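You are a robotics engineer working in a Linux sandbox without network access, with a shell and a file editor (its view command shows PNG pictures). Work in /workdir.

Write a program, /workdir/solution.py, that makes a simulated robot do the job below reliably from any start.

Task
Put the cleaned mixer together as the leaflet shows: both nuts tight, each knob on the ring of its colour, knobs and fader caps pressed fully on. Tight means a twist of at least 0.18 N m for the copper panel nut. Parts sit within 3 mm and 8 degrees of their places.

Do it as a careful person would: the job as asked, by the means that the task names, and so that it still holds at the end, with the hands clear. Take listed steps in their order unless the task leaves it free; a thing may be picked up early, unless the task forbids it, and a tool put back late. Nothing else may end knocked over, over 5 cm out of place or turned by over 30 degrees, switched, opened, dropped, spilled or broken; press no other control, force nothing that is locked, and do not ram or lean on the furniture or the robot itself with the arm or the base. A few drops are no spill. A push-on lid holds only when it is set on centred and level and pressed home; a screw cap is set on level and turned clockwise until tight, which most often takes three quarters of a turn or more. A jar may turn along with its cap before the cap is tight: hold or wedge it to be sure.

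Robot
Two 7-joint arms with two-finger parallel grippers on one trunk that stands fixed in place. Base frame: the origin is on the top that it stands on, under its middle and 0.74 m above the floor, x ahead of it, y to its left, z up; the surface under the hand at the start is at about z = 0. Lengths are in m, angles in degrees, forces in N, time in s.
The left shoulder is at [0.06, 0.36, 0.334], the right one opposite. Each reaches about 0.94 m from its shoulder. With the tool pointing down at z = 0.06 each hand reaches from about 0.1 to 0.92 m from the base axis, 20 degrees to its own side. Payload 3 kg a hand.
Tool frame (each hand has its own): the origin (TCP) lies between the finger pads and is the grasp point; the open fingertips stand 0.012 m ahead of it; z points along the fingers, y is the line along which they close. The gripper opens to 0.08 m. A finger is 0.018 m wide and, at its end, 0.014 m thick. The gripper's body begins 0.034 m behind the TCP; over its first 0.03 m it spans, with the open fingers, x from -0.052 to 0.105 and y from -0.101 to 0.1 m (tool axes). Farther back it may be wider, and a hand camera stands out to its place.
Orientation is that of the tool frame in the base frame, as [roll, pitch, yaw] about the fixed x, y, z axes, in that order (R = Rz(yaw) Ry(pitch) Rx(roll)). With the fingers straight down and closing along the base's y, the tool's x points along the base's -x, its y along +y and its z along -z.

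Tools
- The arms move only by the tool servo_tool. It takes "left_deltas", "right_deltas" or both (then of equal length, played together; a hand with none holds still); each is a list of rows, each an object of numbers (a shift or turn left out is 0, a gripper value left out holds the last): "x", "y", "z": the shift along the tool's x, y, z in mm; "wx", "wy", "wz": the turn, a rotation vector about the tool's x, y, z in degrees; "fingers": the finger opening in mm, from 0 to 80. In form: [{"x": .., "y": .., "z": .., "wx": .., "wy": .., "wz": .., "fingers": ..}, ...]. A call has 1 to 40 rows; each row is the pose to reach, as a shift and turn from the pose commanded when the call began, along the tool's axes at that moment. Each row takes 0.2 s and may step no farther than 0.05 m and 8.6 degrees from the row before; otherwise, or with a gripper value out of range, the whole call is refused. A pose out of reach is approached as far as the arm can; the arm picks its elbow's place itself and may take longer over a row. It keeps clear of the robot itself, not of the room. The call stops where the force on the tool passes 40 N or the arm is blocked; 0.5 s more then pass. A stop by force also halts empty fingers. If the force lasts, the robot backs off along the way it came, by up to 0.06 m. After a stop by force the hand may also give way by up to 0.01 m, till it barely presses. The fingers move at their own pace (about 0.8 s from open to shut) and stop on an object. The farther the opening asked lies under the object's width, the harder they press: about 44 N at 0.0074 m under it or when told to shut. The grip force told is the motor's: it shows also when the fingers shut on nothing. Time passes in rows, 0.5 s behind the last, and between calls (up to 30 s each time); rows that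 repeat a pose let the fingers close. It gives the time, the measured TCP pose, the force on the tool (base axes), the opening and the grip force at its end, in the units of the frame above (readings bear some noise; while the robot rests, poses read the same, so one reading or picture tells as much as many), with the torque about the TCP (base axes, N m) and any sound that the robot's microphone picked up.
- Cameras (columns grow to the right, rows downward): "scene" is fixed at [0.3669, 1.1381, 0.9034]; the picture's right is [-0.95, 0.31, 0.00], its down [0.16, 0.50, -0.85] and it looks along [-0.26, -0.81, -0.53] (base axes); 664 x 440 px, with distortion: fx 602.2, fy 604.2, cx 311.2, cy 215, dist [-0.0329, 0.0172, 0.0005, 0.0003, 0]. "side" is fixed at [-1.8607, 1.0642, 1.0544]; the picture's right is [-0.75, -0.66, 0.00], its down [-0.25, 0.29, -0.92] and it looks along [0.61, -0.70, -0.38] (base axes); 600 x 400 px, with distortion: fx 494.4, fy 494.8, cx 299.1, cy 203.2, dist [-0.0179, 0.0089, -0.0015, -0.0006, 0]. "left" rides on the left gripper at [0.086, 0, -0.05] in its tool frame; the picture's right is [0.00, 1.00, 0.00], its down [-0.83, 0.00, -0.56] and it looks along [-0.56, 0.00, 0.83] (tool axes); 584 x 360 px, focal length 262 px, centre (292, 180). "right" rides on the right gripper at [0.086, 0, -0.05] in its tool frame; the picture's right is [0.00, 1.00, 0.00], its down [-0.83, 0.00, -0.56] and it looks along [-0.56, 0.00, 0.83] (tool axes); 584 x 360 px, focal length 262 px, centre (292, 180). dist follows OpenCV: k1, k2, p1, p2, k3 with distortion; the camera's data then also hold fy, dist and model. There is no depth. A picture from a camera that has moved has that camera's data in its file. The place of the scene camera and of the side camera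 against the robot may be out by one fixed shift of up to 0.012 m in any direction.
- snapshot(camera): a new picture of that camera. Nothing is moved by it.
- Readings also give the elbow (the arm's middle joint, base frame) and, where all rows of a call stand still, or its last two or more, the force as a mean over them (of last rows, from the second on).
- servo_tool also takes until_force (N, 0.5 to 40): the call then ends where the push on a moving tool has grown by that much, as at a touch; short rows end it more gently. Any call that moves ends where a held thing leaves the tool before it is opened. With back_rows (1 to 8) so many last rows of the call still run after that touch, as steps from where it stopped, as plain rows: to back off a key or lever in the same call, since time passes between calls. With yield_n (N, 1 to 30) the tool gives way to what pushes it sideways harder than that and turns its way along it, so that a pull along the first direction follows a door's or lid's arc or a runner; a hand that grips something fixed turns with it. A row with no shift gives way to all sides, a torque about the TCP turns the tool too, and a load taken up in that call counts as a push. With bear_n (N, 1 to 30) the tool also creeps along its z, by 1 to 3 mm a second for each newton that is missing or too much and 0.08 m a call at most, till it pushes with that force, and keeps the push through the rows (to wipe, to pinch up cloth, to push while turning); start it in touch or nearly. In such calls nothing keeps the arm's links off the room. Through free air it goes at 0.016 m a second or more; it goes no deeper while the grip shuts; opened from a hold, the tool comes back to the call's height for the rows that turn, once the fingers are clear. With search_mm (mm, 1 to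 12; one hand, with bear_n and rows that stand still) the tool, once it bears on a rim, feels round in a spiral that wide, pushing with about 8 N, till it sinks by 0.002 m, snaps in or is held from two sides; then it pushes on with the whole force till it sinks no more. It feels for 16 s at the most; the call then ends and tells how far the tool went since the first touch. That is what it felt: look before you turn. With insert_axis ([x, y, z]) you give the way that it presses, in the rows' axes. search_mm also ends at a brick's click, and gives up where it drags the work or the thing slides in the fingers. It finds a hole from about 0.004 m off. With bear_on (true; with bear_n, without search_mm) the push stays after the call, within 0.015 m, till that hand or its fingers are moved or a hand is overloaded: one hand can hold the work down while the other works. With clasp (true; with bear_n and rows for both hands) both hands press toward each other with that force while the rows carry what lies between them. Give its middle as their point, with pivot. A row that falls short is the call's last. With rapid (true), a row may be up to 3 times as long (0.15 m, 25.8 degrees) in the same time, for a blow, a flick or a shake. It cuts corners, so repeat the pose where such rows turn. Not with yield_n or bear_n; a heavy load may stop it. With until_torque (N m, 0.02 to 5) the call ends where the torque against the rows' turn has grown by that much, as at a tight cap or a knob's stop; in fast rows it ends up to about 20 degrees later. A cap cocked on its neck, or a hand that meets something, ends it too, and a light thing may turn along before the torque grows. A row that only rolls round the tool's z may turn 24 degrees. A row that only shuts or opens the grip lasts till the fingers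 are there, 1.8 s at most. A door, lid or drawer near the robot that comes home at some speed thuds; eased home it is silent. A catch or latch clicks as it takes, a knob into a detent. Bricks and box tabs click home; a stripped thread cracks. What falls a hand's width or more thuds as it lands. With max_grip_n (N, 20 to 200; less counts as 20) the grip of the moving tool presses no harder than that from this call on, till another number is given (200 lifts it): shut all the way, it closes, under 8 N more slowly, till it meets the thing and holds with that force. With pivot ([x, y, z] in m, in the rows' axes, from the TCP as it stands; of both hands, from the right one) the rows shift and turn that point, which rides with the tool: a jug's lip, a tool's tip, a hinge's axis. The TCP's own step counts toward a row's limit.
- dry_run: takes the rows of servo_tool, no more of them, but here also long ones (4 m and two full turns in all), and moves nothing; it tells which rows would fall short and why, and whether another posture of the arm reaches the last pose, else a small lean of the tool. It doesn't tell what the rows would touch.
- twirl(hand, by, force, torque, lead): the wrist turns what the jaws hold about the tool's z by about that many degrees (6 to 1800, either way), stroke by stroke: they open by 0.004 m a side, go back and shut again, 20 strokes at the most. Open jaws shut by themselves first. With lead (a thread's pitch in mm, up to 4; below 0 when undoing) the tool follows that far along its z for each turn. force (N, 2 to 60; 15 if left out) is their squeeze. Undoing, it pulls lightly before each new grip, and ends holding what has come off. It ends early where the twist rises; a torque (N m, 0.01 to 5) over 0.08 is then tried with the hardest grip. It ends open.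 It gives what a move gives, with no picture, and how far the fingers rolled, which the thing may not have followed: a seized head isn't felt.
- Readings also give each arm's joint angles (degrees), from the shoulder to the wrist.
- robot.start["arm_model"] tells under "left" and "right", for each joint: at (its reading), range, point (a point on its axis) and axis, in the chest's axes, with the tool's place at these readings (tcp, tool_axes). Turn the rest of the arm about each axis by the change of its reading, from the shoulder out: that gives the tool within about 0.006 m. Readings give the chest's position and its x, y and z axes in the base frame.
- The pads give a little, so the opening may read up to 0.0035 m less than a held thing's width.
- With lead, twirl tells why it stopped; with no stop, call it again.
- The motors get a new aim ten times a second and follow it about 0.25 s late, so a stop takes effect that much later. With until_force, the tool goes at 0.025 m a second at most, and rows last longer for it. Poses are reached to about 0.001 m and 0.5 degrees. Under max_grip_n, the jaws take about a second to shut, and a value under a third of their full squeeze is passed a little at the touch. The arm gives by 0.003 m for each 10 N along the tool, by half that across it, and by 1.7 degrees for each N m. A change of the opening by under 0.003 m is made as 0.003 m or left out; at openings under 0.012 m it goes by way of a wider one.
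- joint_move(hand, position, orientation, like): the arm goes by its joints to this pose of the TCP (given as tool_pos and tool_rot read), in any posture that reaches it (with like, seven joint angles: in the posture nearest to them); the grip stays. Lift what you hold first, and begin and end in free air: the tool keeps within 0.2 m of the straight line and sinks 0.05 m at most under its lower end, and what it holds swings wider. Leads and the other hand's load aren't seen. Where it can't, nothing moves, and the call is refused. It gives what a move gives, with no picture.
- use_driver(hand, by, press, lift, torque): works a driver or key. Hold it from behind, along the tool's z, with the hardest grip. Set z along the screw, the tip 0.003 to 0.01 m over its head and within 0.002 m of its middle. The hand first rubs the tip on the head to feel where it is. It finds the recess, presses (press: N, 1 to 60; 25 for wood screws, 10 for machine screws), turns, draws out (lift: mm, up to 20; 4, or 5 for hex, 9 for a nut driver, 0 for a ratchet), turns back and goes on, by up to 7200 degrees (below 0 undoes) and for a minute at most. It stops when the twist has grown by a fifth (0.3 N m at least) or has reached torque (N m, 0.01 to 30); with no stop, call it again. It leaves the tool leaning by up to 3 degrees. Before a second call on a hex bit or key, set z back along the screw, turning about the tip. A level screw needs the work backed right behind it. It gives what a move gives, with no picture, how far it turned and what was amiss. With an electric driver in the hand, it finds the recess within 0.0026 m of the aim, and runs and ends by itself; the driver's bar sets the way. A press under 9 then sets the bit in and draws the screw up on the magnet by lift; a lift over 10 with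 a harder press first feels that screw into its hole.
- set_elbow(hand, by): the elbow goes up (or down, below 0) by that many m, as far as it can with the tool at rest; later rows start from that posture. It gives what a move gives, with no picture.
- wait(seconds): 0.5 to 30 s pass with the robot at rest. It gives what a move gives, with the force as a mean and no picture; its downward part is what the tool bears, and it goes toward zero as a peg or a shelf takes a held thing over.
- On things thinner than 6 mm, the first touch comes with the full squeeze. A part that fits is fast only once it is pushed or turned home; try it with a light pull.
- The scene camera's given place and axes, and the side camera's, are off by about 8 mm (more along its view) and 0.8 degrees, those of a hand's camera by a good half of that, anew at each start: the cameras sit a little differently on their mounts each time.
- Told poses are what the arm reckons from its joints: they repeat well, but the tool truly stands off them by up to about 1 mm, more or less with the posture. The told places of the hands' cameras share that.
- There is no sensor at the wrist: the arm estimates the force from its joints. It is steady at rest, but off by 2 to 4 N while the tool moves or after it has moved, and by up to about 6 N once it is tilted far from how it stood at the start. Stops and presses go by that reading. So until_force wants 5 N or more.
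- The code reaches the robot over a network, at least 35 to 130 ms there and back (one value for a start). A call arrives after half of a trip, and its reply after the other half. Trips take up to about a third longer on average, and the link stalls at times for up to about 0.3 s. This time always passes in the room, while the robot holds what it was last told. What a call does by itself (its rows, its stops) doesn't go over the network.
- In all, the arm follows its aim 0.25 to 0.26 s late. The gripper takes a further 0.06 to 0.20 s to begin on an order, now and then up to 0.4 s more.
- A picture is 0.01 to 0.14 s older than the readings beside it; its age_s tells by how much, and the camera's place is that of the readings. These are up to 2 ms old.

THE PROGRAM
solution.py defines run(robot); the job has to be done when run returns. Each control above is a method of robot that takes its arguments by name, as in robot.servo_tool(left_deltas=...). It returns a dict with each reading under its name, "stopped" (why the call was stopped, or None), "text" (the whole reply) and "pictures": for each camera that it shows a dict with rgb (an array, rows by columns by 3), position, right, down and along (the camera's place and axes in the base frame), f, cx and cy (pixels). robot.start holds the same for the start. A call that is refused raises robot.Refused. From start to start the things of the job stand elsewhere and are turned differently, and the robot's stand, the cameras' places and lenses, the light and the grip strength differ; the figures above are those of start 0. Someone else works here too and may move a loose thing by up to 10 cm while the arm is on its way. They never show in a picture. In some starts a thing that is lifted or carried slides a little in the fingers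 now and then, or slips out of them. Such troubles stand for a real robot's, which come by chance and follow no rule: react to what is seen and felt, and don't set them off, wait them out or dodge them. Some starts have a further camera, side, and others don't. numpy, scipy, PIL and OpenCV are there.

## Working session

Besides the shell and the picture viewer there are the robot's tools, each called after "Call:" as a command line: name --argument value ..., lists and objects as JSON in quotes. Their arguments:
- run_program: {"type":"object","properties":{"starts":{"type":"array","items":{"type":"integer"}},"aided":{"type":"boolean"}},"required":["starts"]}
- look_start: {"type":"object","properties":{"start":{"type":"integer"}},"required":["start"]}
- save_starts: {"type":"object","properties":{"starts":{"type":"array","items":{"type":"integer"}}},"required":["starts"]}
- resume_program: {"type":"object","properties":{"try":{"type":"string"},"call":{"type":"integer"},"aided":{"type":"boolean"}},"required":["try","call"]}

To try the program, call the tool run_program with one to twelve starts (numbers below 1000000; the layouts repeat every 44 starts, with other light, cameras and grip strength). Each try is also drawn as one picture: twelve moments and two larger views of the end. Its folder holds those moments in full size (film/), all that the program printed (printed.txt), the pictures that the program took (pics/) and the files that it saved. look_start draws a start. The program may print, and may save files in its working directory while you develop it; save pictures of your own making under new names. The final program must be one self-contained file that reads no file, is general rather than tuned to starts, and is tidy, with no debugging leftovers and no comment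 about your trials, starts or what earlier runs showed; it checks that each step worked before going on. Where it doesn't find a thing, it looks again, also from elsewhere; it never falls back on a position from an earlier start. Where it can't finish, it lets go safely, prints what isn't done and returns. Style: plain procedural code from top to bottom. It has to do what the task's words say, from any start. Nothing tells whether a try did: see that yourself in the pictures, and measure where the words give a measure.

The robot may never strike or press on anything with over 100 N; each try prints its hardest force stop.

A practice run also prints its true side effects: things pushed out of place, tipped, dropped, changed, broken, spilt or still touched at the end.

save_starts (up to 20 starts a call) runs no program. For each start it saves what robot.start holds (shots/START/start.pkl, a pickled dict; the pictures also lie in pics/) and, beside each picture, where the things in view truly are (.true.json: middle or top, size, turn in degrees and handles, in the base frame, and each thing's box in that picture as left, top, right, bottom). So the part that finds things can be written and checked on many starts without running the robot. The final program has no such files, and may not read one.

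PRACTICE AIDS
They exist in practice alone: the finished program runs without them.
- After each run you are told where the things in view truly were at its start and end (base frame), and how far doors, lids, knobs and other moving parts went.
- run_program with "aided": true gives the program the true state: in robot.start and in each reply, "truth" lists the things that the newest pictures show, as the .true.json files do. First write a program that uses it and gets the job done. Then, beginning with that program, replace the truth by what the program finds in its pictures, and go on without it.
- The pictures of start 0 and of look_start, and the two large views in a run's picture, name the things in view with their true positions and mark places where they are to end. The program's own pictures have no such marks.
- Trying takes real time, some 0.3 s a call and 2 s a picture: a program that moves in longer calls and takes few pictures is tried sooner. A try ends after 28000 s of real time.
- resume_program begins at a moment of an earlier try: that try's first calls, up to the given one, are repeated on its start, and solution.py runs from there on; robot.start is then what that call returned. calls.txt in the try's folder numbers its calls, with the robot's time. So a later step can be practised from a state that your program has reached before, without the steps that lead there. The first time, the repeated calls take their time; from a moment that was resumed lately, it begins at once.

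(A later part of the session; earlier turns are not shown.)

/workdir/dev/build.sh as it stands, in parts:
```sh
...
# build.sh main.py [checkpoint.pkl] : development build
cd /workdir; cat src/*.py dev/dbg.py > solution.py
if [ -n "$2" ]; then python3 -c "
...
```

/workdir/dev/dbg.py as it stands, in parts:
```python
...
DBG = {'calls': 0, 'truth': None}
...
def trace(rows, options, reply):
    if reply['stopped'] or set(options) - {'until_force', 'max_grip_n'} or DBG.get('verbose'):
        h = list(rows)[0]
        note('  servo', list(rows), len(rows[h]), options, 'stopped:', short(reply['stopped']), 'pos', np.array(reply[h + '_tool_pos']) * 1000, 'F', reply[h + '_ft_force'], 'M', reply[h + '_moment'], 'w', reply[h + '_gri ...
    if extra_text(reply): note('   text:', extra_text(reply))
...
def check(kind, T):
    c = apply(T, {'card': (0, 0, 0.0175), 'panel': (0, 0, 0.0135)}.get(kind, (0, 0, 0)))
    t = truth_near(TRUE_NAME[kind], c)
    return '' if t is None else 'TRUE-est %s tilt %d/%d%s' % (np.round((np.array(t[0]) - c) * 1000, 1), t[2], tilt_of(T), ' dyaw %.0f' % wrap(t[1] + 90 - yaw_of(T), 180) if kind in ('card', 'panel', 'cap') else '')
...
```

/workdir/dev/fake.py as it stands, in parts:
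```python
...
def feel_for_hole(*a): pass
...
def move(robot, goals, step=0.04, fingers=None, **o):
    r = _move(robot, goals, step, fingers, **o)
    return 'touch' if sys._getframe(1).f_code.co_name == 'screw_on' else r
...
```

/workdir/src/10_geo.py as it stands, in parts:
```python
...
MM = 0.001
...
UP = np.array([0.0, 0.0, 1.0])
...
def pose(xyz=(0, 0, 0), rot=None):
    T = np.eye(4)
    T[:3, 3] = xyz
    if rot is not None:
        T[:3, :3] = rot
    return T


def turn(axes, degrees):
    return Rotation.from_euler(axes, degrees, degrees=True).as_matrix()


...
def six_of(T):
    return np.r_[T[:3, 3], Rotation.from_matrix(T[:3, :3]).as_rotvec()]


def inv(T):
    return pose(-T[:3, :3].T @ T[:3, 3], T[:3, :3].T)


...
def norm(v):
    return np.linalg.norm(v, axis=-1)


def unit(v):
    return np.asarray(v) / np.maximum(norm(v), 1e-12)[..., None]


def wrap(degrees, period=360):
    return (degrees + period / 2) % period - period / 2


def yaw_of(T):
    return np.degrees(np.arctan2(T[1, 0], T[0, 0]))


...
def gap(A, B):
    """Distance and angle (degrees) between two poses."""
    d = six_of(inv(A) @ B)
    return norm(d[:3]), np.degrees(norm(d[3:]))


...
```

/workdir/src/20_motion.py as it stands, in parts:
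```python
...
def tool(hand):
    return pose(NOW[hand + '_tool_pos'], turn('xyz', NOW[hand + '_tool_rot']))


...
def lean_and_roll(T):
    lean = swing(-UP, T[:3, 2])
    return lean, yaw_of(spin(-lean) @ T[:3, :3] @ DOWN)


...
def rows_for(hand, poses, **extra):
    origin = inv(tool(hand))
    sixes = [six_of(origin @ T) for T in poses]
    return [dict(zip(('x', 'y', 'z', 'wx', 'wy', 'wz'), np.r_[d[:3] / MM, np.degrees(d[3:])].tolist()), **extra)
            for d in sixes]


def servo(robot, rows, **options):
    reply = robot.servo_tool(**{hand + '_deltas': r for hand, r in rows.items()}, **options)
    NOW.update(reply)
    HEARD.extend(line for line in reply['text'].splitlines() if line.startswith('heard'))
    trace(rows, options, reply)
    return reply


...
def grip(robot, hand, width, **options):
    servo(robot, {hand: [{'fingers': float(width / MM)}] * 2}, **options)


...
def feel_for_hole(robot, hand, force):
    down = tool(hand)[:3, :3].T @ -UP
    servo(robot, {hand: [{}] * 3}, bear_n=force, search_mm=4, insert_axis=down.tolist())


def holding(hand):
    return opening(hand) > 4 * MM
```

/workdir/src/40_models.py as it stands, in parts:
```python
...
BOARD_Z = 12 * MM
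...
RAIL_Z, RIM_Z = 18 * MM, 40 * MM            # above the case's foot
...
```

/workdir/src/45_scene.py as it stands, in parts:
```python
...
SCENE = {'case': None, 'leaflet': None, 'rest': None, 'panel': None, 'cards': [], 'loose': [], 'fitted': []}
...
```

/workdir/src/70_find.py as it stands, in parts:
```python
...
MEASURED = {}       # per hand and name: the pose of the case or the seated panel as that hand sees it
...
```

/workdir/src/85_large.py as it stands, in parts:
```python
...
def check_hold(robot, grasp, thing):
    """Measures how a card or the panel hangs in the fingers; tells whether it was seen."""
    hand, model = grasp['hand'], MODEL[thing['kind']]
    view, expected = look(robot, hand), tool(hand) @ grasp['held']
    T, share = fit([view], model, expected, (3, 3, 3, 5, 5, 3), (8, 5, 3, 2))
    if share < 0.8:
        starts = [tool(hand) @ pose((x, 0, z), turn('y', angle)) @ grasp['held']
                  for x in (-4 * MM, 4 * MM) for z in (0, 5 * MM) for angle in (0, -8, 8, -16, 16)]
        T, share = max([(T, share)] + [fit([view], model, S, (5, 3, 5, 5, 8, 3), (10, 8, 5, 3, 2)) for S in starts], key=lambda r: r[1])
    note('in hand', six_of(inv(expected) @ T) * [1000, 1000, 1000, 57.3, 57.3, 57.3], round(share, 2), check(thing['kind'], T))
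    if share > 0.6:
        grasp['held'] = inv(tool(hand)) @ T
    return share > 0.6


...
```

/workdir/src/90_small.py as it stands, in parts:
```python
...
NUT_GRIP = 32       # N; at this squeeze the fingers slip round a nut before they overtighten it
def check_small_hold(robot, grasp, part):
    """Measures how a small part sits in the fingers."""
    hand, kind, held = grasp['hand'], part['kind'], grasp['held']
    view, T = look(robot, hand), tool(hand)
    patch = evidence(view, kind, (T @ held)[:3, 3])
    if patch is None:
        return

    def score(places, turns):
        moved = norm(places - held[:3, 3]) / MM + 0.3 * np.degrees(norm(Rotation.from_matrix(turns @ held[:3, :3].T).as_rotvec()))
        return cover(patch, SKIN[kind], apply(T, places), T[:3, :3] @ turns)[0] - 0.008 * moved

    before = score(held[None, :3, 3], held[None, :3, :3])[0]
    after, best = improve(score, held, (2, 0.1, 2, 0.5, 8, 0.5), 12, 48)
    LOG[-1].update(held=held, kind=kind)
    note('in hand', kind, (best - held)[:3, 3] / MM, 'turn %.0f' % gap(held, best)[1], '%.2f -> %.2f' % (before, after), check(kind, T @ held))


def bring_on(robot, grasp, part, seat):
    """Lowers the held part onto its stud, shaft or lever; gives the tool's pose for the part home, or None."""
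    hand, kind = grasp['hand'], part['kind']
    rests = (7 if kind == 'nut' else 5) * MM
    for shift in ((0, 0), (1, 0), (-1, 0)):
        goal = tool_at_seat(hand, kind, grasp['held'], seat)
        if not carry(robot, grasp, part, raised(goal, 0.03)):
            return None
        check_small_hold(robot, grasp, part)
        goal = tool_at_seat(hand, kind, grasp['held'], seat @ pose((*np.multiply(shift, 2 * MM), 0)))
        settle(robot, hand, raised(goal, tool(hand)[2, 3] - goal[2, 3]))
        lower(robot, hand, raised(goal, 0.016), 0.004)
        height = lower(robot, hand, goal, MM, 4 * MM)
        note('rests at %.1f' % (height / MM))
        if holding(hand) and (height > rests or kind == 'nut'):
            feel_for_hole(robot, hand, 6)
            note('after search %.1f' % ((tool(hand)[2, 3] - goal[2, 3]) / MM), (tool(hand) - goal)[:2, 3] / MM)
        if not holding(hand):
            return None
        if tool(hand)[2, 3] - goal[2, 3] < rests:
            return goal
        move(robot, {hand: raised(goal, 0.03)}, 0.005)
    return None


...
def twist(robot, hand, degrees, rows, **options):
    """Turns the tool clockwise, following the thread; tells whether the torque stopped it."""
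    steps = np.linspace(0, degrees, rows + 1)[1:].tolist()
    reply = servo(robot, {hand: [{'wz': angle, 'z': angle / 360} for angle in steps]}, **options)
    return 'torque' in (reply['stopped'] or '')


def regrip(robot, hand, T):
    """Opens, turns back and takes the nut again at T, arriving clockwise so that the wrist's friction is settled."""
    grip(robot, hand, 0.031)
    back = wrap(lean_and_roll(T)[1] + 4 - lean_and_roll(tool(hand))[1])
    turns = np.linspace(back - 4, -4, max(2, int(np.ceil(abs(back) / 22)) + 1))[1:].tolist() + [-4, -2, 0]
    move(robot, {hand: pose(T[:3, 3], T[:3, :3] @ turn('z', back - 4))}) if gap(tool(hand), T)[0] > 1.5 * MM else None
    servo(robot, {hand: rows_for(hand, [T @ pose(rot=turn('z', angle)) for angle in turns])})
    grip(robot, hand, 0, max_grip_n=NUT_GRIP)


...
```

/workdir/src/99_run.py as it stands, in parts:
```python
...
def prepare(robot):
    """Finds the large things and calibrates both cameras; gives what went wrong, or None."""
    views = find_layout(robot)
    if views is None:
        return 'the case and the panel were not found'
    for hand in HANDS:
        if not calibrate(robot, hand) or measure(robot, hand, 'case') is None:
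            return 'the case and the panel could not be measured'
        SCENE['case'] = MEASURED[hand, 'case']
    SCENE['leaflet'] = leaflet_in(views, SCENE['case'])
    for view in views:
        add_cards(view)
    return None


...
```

View /workdir/pics/a.png

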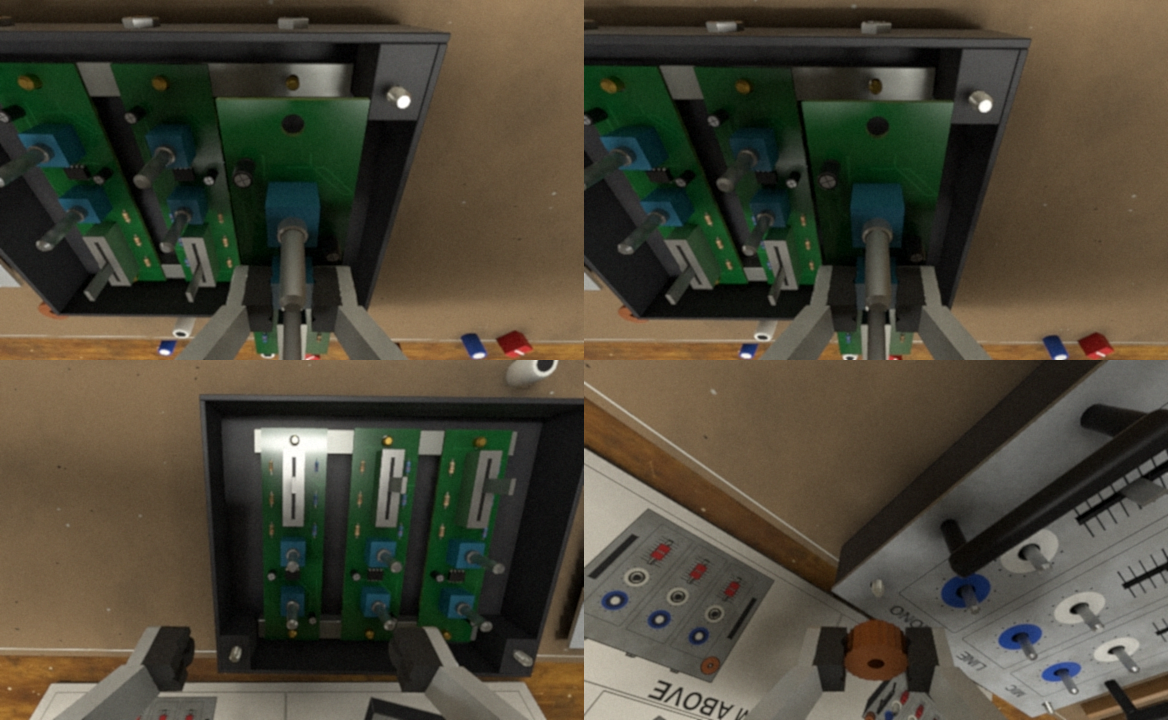

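```bash
cd /workdir && python3 - <<'EOF'
import re
def sub(f, a, b):
    s = open(f).read(); assert s.count(a) == 1, (f, a, s.count(a)); open(f, 'w').write(s.replace(a, b))
sub('src/20_motion.py', '''    origin = inv(tool(hand))
    sixes = [six_of(origin @ T) for T in poses]
    return [dict(zip(('x', 'y', 'z', 'wx', 'wy', 'wz'), np.r_[d[:3] / MM, np.degrees(d[3:])].tolist()), **extra)
            for d in sixes]
''', '''    rows, vector = [], np.zeros(3)
    for T in poses:
        d = six_of(inv(tool(hand)) @ T)
        vector = min((d[3:], d[3:] - 2 * np.pi * unit(d[3:])), key=lambda v: norm(v - vector))
        rows.append(dict(zip(('x', 'y', 'z', 'wx', 'wy', 'wz'), np.r_[d[:3] / MM, np.degrees(vector)].tolist()), **extra))
    return rows
''')
sub('src/20_motion.py', '''    down = tool(hand)[:3, :3].T @ -UP
    servo(robot, {hand: [{}] * 3}, bear_n=force, search_mm=4, insert_axis=down.tolist())
''', '''    """Presses down and feels round; tells whether the held thing sank in or is held from the sides."""
    down = tool(hand)[:3, :3].T @ -UP
    reply = servo(robot, {hand: [{}] * 3}, bear_n=force, search_mm=4, insert_axis=down.tolist())
    return 'sank' in (reply['stopped'] or '')
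''')
sub('src/85_large.py', '''    if share > 0.6:
        grasp['held'] = inv(tool(hand)) @ T
    return share > 0.6
''', '''    if share > 0.45:
        grasp['held'] = inv(tool(hand)) @ T
    return share > 0.45
''')
sub('src/99_run.py', '''        SCENE['case'] = MEASURED[hand, 'case']
''', '''        SCENE['case'] = pose((*MEASURED[hand, 'case'][:2, 3], BOARD_Z + RAIL_Z), turn('z', yaw_of(MEASURED[hand, 'case'])))
''')
s = open('src/90_small.py').read()
a = s.index("    grip(robot, hand, 0.031)"); b = s.index("    grip(robot, hand, 0, max_grip_n=NUT_GRIP)")
s = s[:a] + '''    grip(robot, hand, 0.031)
    twist(robot, hand, wrap(lean_and_roll(tool(hand))[1] - lean_and_roll(T)[1]) - 5, 5)
    move(robot, {hand: T}, 0.005)
''' + s[b:]
open('src/90_small.py', 'w').write(s)
sub('src/90_small.py', "    rests = (7 if kind == 'nut' else 5) * MM\n", "    rests = (8.5 if kind == 'nut' else 5) * MM\n")
sub('src/90_small.py', '''        if holding(hand) and (height > rests or kind == 'nut'):
            feel_for_hole(robot, hand, 6)
''', '''        found = True
        if holding(hand) and (height > rests or kind == 'nut'):
            found = feel_for_hole(robot, hand, 6)
''')
sub('src/90_small.py', "        if tool(hand)[2, 3] - goal[2, 3] < rests:\n", "        if tool(hand)[2, 3] - goal[2, 3] < rests and (found or kind != 'nut'):\n")
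sub('src/90_small.py', '''check(kind, T @ held))
''', '''check(kind, T @ held))
    if after > before + 0.05:
        grasp['held'] = best if gap(held, best)[1] > 6 else pose(best[:3, 3], held[:3, :3])
''')
sub('dev/dbg.py', "    if reply['stopped'] or set(options) - {'until_force', 'max_grip_n'} or DBG.get('verbose'):", "    if reply['stopped'] or set(options) - {'until_force', 'max_grip_n'} or DBG.get('verbose') or list(rows.values())[0][-1].get('wz', 0) > 30 and 'x' not in list(rows.values())[0][-1]:")
EOF
python3 dev/fake.py 4 2>&1 | grep -e REFUSED -e Error -e None | head; dev/build.sh dev/empty.py
```

```text
(no output)
```

Call:
run_program --starts '[4,9,19,3,14,15,1,18]' --aided true

```text
start 4: the program ran to its end; ended at 1928 s after 1024 calls; force stops 16, the hardest at 380 N; side effects: none; picture: runs/015_start4/film.png
truly, at the start (base frame, m): channel card middle [0.44, -0.173, 0.031], turned -84.0 degrees; channel card middle [0.413, -0.257, 0.031], turned -85.0 degrees; channel card middle [0.47, -0.328, 0.031], turned 93.0 degrees; mixer panel middle [0.41, 0.26, 0.04], turned -90.0 degrees; copper panel nut middle [0.284, 0.301, 0.019], turned 58.0 degrees; copper panel nut middle [0.288, 0.149, 0.019], turned -2.0 degrees; blue knob middle [0.224, -0.237, 0.021], turned 175.0 degrees; white knob middle [0.306, 0.088, 0.021], turned -54.0 degrees; fader cap middle [0.182, -0.168, 0.008], turned -96.0 degrees; blue knob middle [0.195, 0.082, 0.009], turned -10.0 degrees; white knob middle [0.191, -0.029, 0.009], turned 139.0 degrees; fader cap middle [0.178, -0.075, 0.008], turned -44.0 degrees; blue knob middle [0.212, 0.011, 0.021], turned -18.0 degrees; white knob middle [0.26, 0.045, 0.021], turned 63.0 degrees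; fader cap middle [0.226, -0.277, 0.02], turned 58.0 degrees; mixer leaflet middle [0.646, -0.058, 0.133], turned -89.0 degrees
truly, at the end (base frame, m): channel card middle [0.41, 0.055, 0.049], turned -88.0 degrees; channel card middle [0.411, 0.0, 0.049], turned -88.0 degrees; channel card middle [0.412, -0.055, 0.049], turned -89.0 degrees; mixer panel middle [0.411, 0.0, 0.068], turned -88.0 degrees; copper panel nut middle [0.474, 0.093, 0.062], turned 17.0 degrees; copper panel nut middle [0.479, -0.089, 0.062], turned -42.0 degrees; blue knob middle [0.448, 0.056, 0.065], turned -73.0 degrees; white knob middle [0.399, -0.001, 0.062], turned -84.0 degrees; fader cap middle [0.371, -0.001, 0.064], turned -89.0 degrees; blue knob middle [0.449, 0.001, 0.065], turned -16.0 degrees; white knob middle [0.379, 0.035, 0.062], turned 94.0 degrees; fader cap middle [0.372, -0.056, 0.064], turned -89.0 degrees; blue knob middle [0.45, -0.054, 0.065], turned -68.0 degrees; white knob middle [0.41, -0.068, 0.063], turned 64.0 degrees; fader cap middle [0.37, 0.054, 0.064], turned 90.0 degrees; door lever middle [0.664, 0.761, 0.281], turned to -0.0 degrees (shut 0.0, open 40.0)
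truly, parts that move: door lever turns from 0 (shut) to 40 (open) degrees: -0 at the start, -0 to -0 on the way, -0 at the end
done

start 9: the program ran to its end; ended at 1115 s after 641 calls; force stops 0; side effects: none; picture: runs/015_start9/film.png
truly, at the start (base frame, m): channel card middle [0.42, -0.17, 0.031], turned -90.0 degrees; channel card middle [0.42, -0.245, 0.031], turned 90.0 degrees; channel card middle [0.442, -0.41, 0.03], turned 4.0 degrees; mixer panel middle [0.41, 0.26, 0.04], turned -90.0 degrees; copper panel nut middle [0.245, -0.124, 0.019], turned -12.0 degrees; copper panel nut middle [0.268, 0.085, 0.019], turned -97.0 degrees; blue knob middle [0.278, 0.012, 0.021], turned 88.0 degrees; white knob middle [0.264, 0.179, 0.021], turned 98.0 degrees; fader cap middle [0.244, -0.018, 0.02], turned -65.0 degrees; blue knob middle [0.261, -0.308, 0.021], turned 38.0 degrees; white knob middle [0.244, 0.138, 0.021], turned -166.0 degrees; fader cap middle [0.179, -0.265, 0.008], turned -111.0 degrees; blue knob middle [0.275, 0.326, 0.021], turned 146.0 degrees; white knob middle [0.192, 0.068, 0.009], turned -177.0 degrees; fader cap middle [0.26, -0.379, 0.02], turned -60.0 degrees; mixer leaflet middle [0.64, 0.002, 0.133], turned -92.0 degrees
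truly, at the end (base frame, m): channel card middle [0.416, 0.055, 0.049], turned -90.0 degrees; channel card middle [0.415, 0.0, 0.049], turned -90.0 degrees; channel card middle [0.415, -0.054, 0.049], turned -90.0 degrees; mixer panel middle [0.416, 0.001, 0.068], turned -90.0 degrees; copper panel nut middle [0.482, 0.091, 0.062], turned 112.0 degrees; copper panel nut middle [0.48, -0.091, 0.062], turned 49.0 degrees; blue knob middle [0.453, -0.055, 0.065], turned 71.0 degrees; white knob middle [0.418, 0.0, 0.065], turned 67.0 degrees; fader cap middle [0.375, -0.054, 0.064], turned -90.0 degrees; blue knob middle [0.454, 0.055, 0.065], turned 157.0 degrees; white knob middle [0.418, -0.054, 0.065], turned 110.0 degrees; fader cap middle [0.376, 0.055, 0.064], turned -89.0 degrees; blue knob middle [0.453, 0.0, 0.065], turned 22.0 degrees; white knob middle [0.419, 0.055, 0.065], turned 157.0 degrees; fader cap middle [0.375, 0.0, 0.064], turned 90.0 degrees; door lever middle [0.664, 0.761, 0.281], turned to -0.0 degrees (shut 0.0, open 40.0)
truly, parts that move: door lever turns from 0 (shut) to 40 (open) degrees: -0 at the start, -0 to -0 on the way, -0 at the end
done

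start 19: the program ran to its end; ended at 1221 s after 731 calls; force stops 0; side effects: none; picture: runs/015_start19/film.png
truly, at the start (base frame, m): channel card middle [0.42, -0.17, 0.031], turned -90.0 degrees; channel card middle [0.413, -0.258, 0.031], turned 100.0 degrees; channel card middle [0.494, -0.338, 0.031], turned 84.0 degrees; mixer panel middle [0.41, 0.26, 0.04], turned -90.0 degrees; copper panel nut middle [0.185, 0.075, 0.007], turned 3.0 degrees; copper panel nut middle [0.213, 0.299, 0.019], turned 30.0 degrees; blue knob middle [0.184, 0.224, 0.009], turned -84.0 degrees; white knob middle [0.211, -0.094, 0.021], turned -59.0 degrees; fader cap middle [0.221, -0.138, 0.02], turned -101.0 degrees; blue knob middle [0.247, 0.133, 0.021], turned -142.0 degrees; white knob middle [0.301, 0.143, 0.021], turned -134.0 degrees; fader cap middle [0.187, -0.295, 0.011], turned 97.0 degrees; blue knob middle [0.255, -0.184, 0.021], turned -165.0 degrees; white knob middle [0.185, 0.132, 0.008], turned 88.0 degrees; fader cap middle [0.232, 0.032, 0.02], turned -11.0 degrees; mixer leaflet middle [0.642, 0.017, 0.133], turned -92.0 degrees
truly, at the end (base frame, m): channel card middle [0.415, 0.054, 0.049], turned -90.0 degrees; channel card middle [0.415, 0.0, 0.049], turned -90.0 degrees; channel card middle [0.415, -0.055, 0.049], turned -90.0 degrees; mixer panel middle [0.416, 0.0, 0.068], turned -90.0 degrees; copper panel nut middle [0.482, 0.091, 0.062], turned 20.0 degrees; copper panel nut middle [0.481, -0.091, 0.063], turned 2.0 degrees; blue knob middle [0.453, 0.054, 0.065], turned 126.0 degrees; white knob middle [0.418, 0.0, 0.065], turned 22.0 degrees; fader cap middle [0.375, 0.0, 0.064], turned -91.0 degrees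; blue knob middle [0.453, -0.055, 0.065], turned 158.0 degrees; white knob middle [0.418, -0.055, 0.065], turned -149.0 degrees; fader cap middle [0.375, 0.055, 0.064], turned -90.0 degrees; blue knob middle [0.453, -0.001, 0.065], turned -76.0 degrees; white knob middle [0.418, 0.054, 0.065], turned -39.0 degrees; fader cap middle [0.375, -0.055, 0.064], turned -90.0 degrees; work shorts middle [0.228, -0.82, 0.003], its own corners (two of the hem, then the upper outer ends) [[-0.01, -0.503, 0.006], [-0.01, -1.137, 0.006], [0.47, -1.018, 0.007], [0.469, -0.625, 0.011]], the middle of its top edge [0.47, -0.82, 0.002], 100% lying open
done

start 3: the program ran to its end; ended at 881 s after 480 calls; force stops 0; side effects: none; picture: runs/015_start3/film.png
truly, at the start (base frame, m): channel card middle [0.42, -0.17, 0.031], turned -90.0 degrees; channel card middle [0.398, -0.258, 0.031], turned 85.0 degrees; channel card middle [0.364, -0.375, 0.031], turned 81.0 degrees; mixer panel middle [0.41, 0.26, 0.04], turned -90.0 degrees; copper panel nut middle [0.242, -0.01, 0.019], turned 162.0 degrees; copper panel nut middle [0.181, 0.219, 0.007], turned 116.0 degrees; blue knob middle [0.276, -0.154, 0.021], turned 179.0 degrees; white knob middle [0.24, 0.063, 0.021], turned -166.0 degrees; fader cap middle [0.212, -0.276, 0.02], turned -29.0 degrees; blue knob middle [0.259, -0.071, 0.021], turned -74.0 degrees; white knob middle [0.221, 0.303, 0.021], turned 118.0 degrees; fader cap middle [0.269, -0.302, 0.02], turned -166.0 degrees; blue knob middle [0.174, -0.109, 0.009], turned -97.0 degrees; white knob middle [0.178, -0.047, 0.009], turned -150.0 degrees; fader cap middle [0.195, -0.174, 0.007], turned 103.0 degrees; mixer leaflet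 middle [0.635, -0.034, 0.133], turned -89.0 degrees
truly, at the end (base frame, m): channel card middle [0.415, 0.051, 0.053], turned -83.0 degrees; channel card middle [0.422, -0.036, 0.049], turned -82.0 degrees; channel card middle [0.412, -0.074, 0.051], turned -80.0 degrees; mixer panel middle [0.418, -0.002, 0.081], turned -86.0 degrees; copper panel nut middle [0.243, -0.01, 0.019], turned 162.0 degrees; copper panel nut middle [0.181, 0.219, 0.007], turned 116.0 degrees; blue knob middle [0.277, -0.154, 0.021], turned 179.0 degrees; white knob middle [0.241, 0.063, 0.021], turned -167.0 degrees; fader cap middle [0.213, -0.276, 0.02], turned -29.0 degrees; blue knob middle [0.26, -0.071, 0.021], turned -74.0 degrees; white knob middle [0.222, 0.303, 0.021], turned 118.0 degrees; fader cap middle [0.27, -0.302, 0.02], turned -166.0 degrees; fader cap middle [0.195, -0.174, 0.007], turned 103.0 degrees; work shorts middle [0.228, -0.82, 0.003], its own corners (two of the hem, then the upper outer ends) [[-0.01, -0.503, 0.006], [-0.01, -1.137, 0.006], [0.47, -1.018, 0.007], [0.469, -0.625, 0.011]], the middle of its top edge [0.47, -0.82, 0.002], 100% lying open
not done: the panel is not seated

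start 14: the program ran to its end; ended at 1227 s after 669 calls; force stops 0; side effects: none; picture: runs/015_start14/film.png
truly, at the start (base frame, m): channel card middle [0.42, -0.17, 0.031], turned -90.0 degrees; channel card middle [0.37, -0.236, 0.031], turned -88.0 degrees; channel card middle [0.394, -0.37, 0.031], turned 39.0 degrees; mixer panel middle [0.41, 0.26, 0.04], turned -90.0 degrees; copper panel nut middle [0.215, 0.281, 0.019], turned -55.0 degrees; copper panel nut middle [0.189, 0.141, 0.007], turned -166.0 degrees; blue knob middle [0.169, -0.265, 0.009], turned 37.0 degrees; white knob middle [0.298, 0.163, 0.021], turned -23.0 degrees; fader cap middle [0.253, -0.359, 0.02], turned 126.0 degrees; blue knob middle [0.239, 0.168, 0.021], turned 13.0 degrees; white knob middle [0.186, -0.01, 0.009], turned 26.0 degrees; fader cap middle [0.18, -0.208, 0.008], turned -42.0 degrees; blue knob middle [0.251, 0.115, 0.021], turned -19.0 degrees; white knob middle [0.185, -0.06, 0.009], turned -35.0 degrees; fader cap middle [0.249, -0.147, 0.02], turned 163.0 degrees; mixer leaflet middle [0.639, -0.028, 0.133], turned -91.0 degrees
truly, at the end (base frame, m): channel card middle [0.416, 0.055, 0.049], turned -90.0 degrees; channel card middle [0.415, 0.001, 0.049], turned -91.0 degrees; channel card middle [0.415, -0.054, 0.049], turned -91.0 degrees; mixer panel middle [0.416, 0.001, 0.068], turned -91.0 degrees; copper panel nut middle [0.482, 0.09, 0.062], turned -157.0 degrees; copper panel nut middle [0.481, -0.092, 0.062], turned -169.0 degrees; blue knob middle [0.365, -0.238, 0.02], turned -63.0 degrees; white knob middle [0.298, 0.163, 0.021], turned -23.0 degrees; fader cap middle [0.253, -0.359, 0.02], turned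 126.0 degrees; blue knob middle [0.453, 0.0, 0.065], turned -22.0 degrees; white knob middle [0.186, -0.01, 0.009], turned 26.0 degrees; fader cap middle [0.18, -0.208, 0.008], turned -42.0 degrees; blue knob middle [0.453, -0.055, 0.065], turned -68.0 degrees; white knob middle [0.185, -0.06, 0.009], turned -35.0 degrees; fader cap middle [0.249, -0.147, 0.02], turned 163.0 degrees; work shorts middle [0.228, -0.82, 0.003], its own corners (two of the hem, then the upper outer ends) [[-0.01, -0.503, 0.006], [-0.01, -1.137, 0.006], [0.47, -1.018, 0.007], [0.469, -0.625, 0.011]], the middle of its top edge [0.47, -0.82, 0.002], 100% lying open
not done: the blue knob at (38, 55) mm is not on

start 15: the program ran to its end; ended at 495 s after 267 calls; force stops 0; side effects: none; picture: runs/015_start15/film.png
truly, at the start (base frame, m): channel card middle [0.42, -0.27, 0.031], turned -90.0 degrees; channel card middle [0.465, -0.496, 0.031], turned 71.0 degrees; channel card middle [0.513, -0.404, 0.031], turned -99.0 degrees; mixer panel middle [0.41, 0.16, 0.04], turned -90.0 degrees; copper panel nut middle [0.19, 0.183, 0.012], turned 106.0 degrees; copper panel nut middle [0.185, -0.121, 0.007], turned -99.0 degrees; blue knob middle [0.289, -0.427, 0.021], turned 37.0 degrees; white knob middle [0.169, -0.161, 0.009], turned -155.0 degrees; fader cap middle [0.193, -0.275, 0.008], turned 165.0 degrees; blue knob middle [0.196, 0.131, 0.009], turned 35.0 degrees; white knob middle [0.294, 0.169, 0.021], turned 132.0 degrees; fader cap middle [0.227, -0.266, 0.02], turned -35.0 degrees; blue knob middle [0.201, -0.181, 0.009], turned 177.0 degrees; white knob middle [0.271, 0.064, 0.021], turned 87.0 degrees; fader cap middle [0.242, -0.352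, 0.02], turned 145.0 degrees; mixer leaflet middle [0.646, -0.088, 0.133], turned -90.0 degrees
truly, at the end (base frame, m): channel card middle [0.413, -0.044, 0.049], turned -92.0 degrees; channel card middle [0.411, -0.154, 0.049], turned -92.0 degrees; channel card middle [0.412, -0.099, 0.049], turned -92.0 degrees; mixer panel middle [0.412, -0.099, 0.068], turned -92.0 degrees; copper panel nut middle [0.19, 0.183, 0.012], turned 106.0 degrees; copper panel nut middle [0.545, -0.18, 0.012], turned -93.0 degrees; white knob middle [0.169, -0.161, 0.009], turned -155.0 degrees; blue knob middle [0.196, 0.131, 0.009], turned 35.0 degrees; white knob middle [0.294, 0.169, 0.021], turned 132.0 degrees; white knob middle [0.271, 0.064, 0.021], turned 87.0 degrees; work shorts middle [0.228, -0.92, 0.003], its own corners (two of the hem, then the upper outer ends) [[-0.01, -0.603, 0.006], [-0.009, -1.237, 0.006], [0.47, -1.118, 0.007], [0.469, -0.725, 0.011]], the middle of its top edge [0.47, -0.92, 0.002], 100% lying open
not done: the nut at (66, -91) mm is not on

start 1: the program ran to its end; ended at 1218 s after 698 calls; force stops 0; side effects: none; picture: runs/015_start1/film.png
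truly, at the start (base frame, m): channel card middle [0.42, -0.17, 0.031], turned -90.0 degrees; channel card middle [0.475, -0.277, 0.031], turned 78.0 degrees; channel card middle [0.362, -0.39, 0.031], turned 46.0 degrees; mixer panel middle [0.41, 0.26, 0.04], turned -90.0 degrees; copper panel nut middle [0.27, -0.019, 0.019], turned 57.0 degrees; copper panel nut middle [0.222, 0.229, 0.019], turned 175.0 degrees; blue knob middle [0.216, -0.124, 0.021], turned 58.0 degrees; white knob middle [0.18, 0.239, 0.009], turned 35.0 degrees; fader cap middle [0.196, -0.193, 0.012], turned -48.0 degrees; blue knob middle [0.191, 0.174, 0.009], turned -24.0 degrees; white knob middle [0.296, 0.321, 0.021], turned 36.0 degrees; fader cap middle [0.19, -0.015, 0.007], turned 12.0 degrees; blue knob middle [0.241, 0.162, 0.021], turned 87.0 degrees; white knob middle [0.23, 0.045, 0.021], turned 0.0 degrees; fader cap middle [0.217, -0.357, 0.02], turned 28.0 degrees; mixer leaflet middle [0.642, 0.013, 0.133], turned -89.0 degrees
truly, at the end (base frame, m): channel card middle [0.415, 0.054, 0.049], turned -91.0 degrees; channel card middle [0.415, 0.0, 0.049], turned -91.0 degrees; channel card middle [0.414, -0.056, 0.049], turned -91.0 degrees; mixer panel middle [0.415, 0.0, 0.068], turned -91.0 degrees; copper panel nut middle [0.479, -0.093, 0.062], turned 160.0 degrees; copper panel nut middle [0.482, 0.089, 0.062], turned 101.0 degrees; blue knob middle [0.452, -0.057, 0.065], turned 153.0 degrees; white knob middle [0.418, 0.054, 0.065], turned -107.0 degrees; fader cap middle [0.374, -0.055, 0.064], turned 90.0 degrees; blue knob middle [0.453, 0.053, 0.065], turned -38.0 degrees; white knob middle [0.418, 0.0, 0.065], turned 12.0 degrees; fader cap middle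 [0.375, 0.055, 0.064], turned 91.0 degrees; blue knob middle [0.453, -0.001, 0.065], turned -2.0 degrees; white knob middle [0.417, -0.056, 0.065], turned -24.0 degrees; fader cap middle [0.375, 0.0, 0.064], turned 90.0 degrees; work shorts middle [0.228, -0.82, 0.003], its own corners (two of the hem, then the upper outer ends) [[-0.01, -0.503, 0.006], [-0.009, -1.137, 0.006], [0.47, -1.018, 0.007], [0.469, -0.625, 0.011]], the middle of its top edge [0.47, -0.82, 0.002], 100% lying open
done

start 18: the program ran to its end; ended at 1348 s after 755 calls; force stops 0; side effects: none; picture: runs/015_start18/film.png
truly, at the start (base frame, m): channel card middle [0.37, -0.22, 0.031], turned -90.0 degrees; channel card middle [0.303, -0.341, 0.031], turned 94.0 degrees; channel card middle [0.34, -0.421, 0.031], turned 79.0 degrees; mixer panel middle [0.36, 0.21, 0.04], turned -90.0 degrees; copper panel nut middle [0.194, 0.012, 0.019], turned -112.0 degrees; copper panel nut middle [0.162, 0.064, 0.019], turned -144.0 degrees; blue knob middle [0.234, -0.214, 0.021], turned -88.0 degrees; white knob middle [0.131, -0.017, 0.009], turned -180.0 degrees; fader cap middle [0.192, -0.339, 0.02], turned 69.0 degrees; blue knob middle [0.169, -0.167, 0.021], turned 128.0 degrees; white knob middle [0.212, 0.098, 0.021], turned -162.0 degrees; fader cap middle [0.195, -0.281, 0.02], turned 79.0 degrees; blue knob middle [0.137, 0.154, 0.009], turned -153.0 degrees; white knob middle [0.163, -0.085, 0.021], turned 54.0 degrees; fader cap middle [0.211, -0.054, 0.02], turned -40.0 degrees; mixer leaflet middle [0.588, -0.07, 0.133], turned -91.0 degrees
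truly, at the end (base frame, m): channel card middle [0.365, 0.005, 0.049], turned -90.0 degrees; channel card middle [0.365, -0.05, 0.049], turned -90.0 degrees; channel card middle [0.365, -0.105, 0.049], turned -90.0 degrees; mixer panel middle [0.365, -0.05, 0.068], turned -91.0 degrees; copper panel nut middle [0.432, 0.041, 0.062], turned -110.0 degrees; copper panel nut middle [0.431, -0.141, 0.062], turned 145.0 degrees; blue knob middle [0.403, -0.106, 0.065], turned 15.0 degrees; white knob middle [0.368, -0.105, 0.065], turned 152.0 degrees; fader cap middle [0.325, 0.006, 0.064], turned 90.0 degrees; blue knob middle [0.403, -0.051, 0.065], turned 157.0 degrees; white knob middle [0.368, -0.05, 0.065], turned 171.0 degrees; fader cap middle [0.325, -0.05, 0.064], turned -90.0 degrees; blue knob middle [0.403, 0.005, 0.065], turned 43.0 degrees; white knob middle [0.368, 0.005, 0.065], turned 157.0 degrees; fader cap middle [0.325, -0.105, 0.064], turned -91.0 degrees; door lever middle [0.614, 0.711, 0.281], turned to -0.0 degrees (shut 0.0, open 40.0)
truly, parts that move: door lever turns from 0 (shut) to 40 (open) degrees: -0 at the start, -0 to -0 on the way, -0 at the end
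done
```

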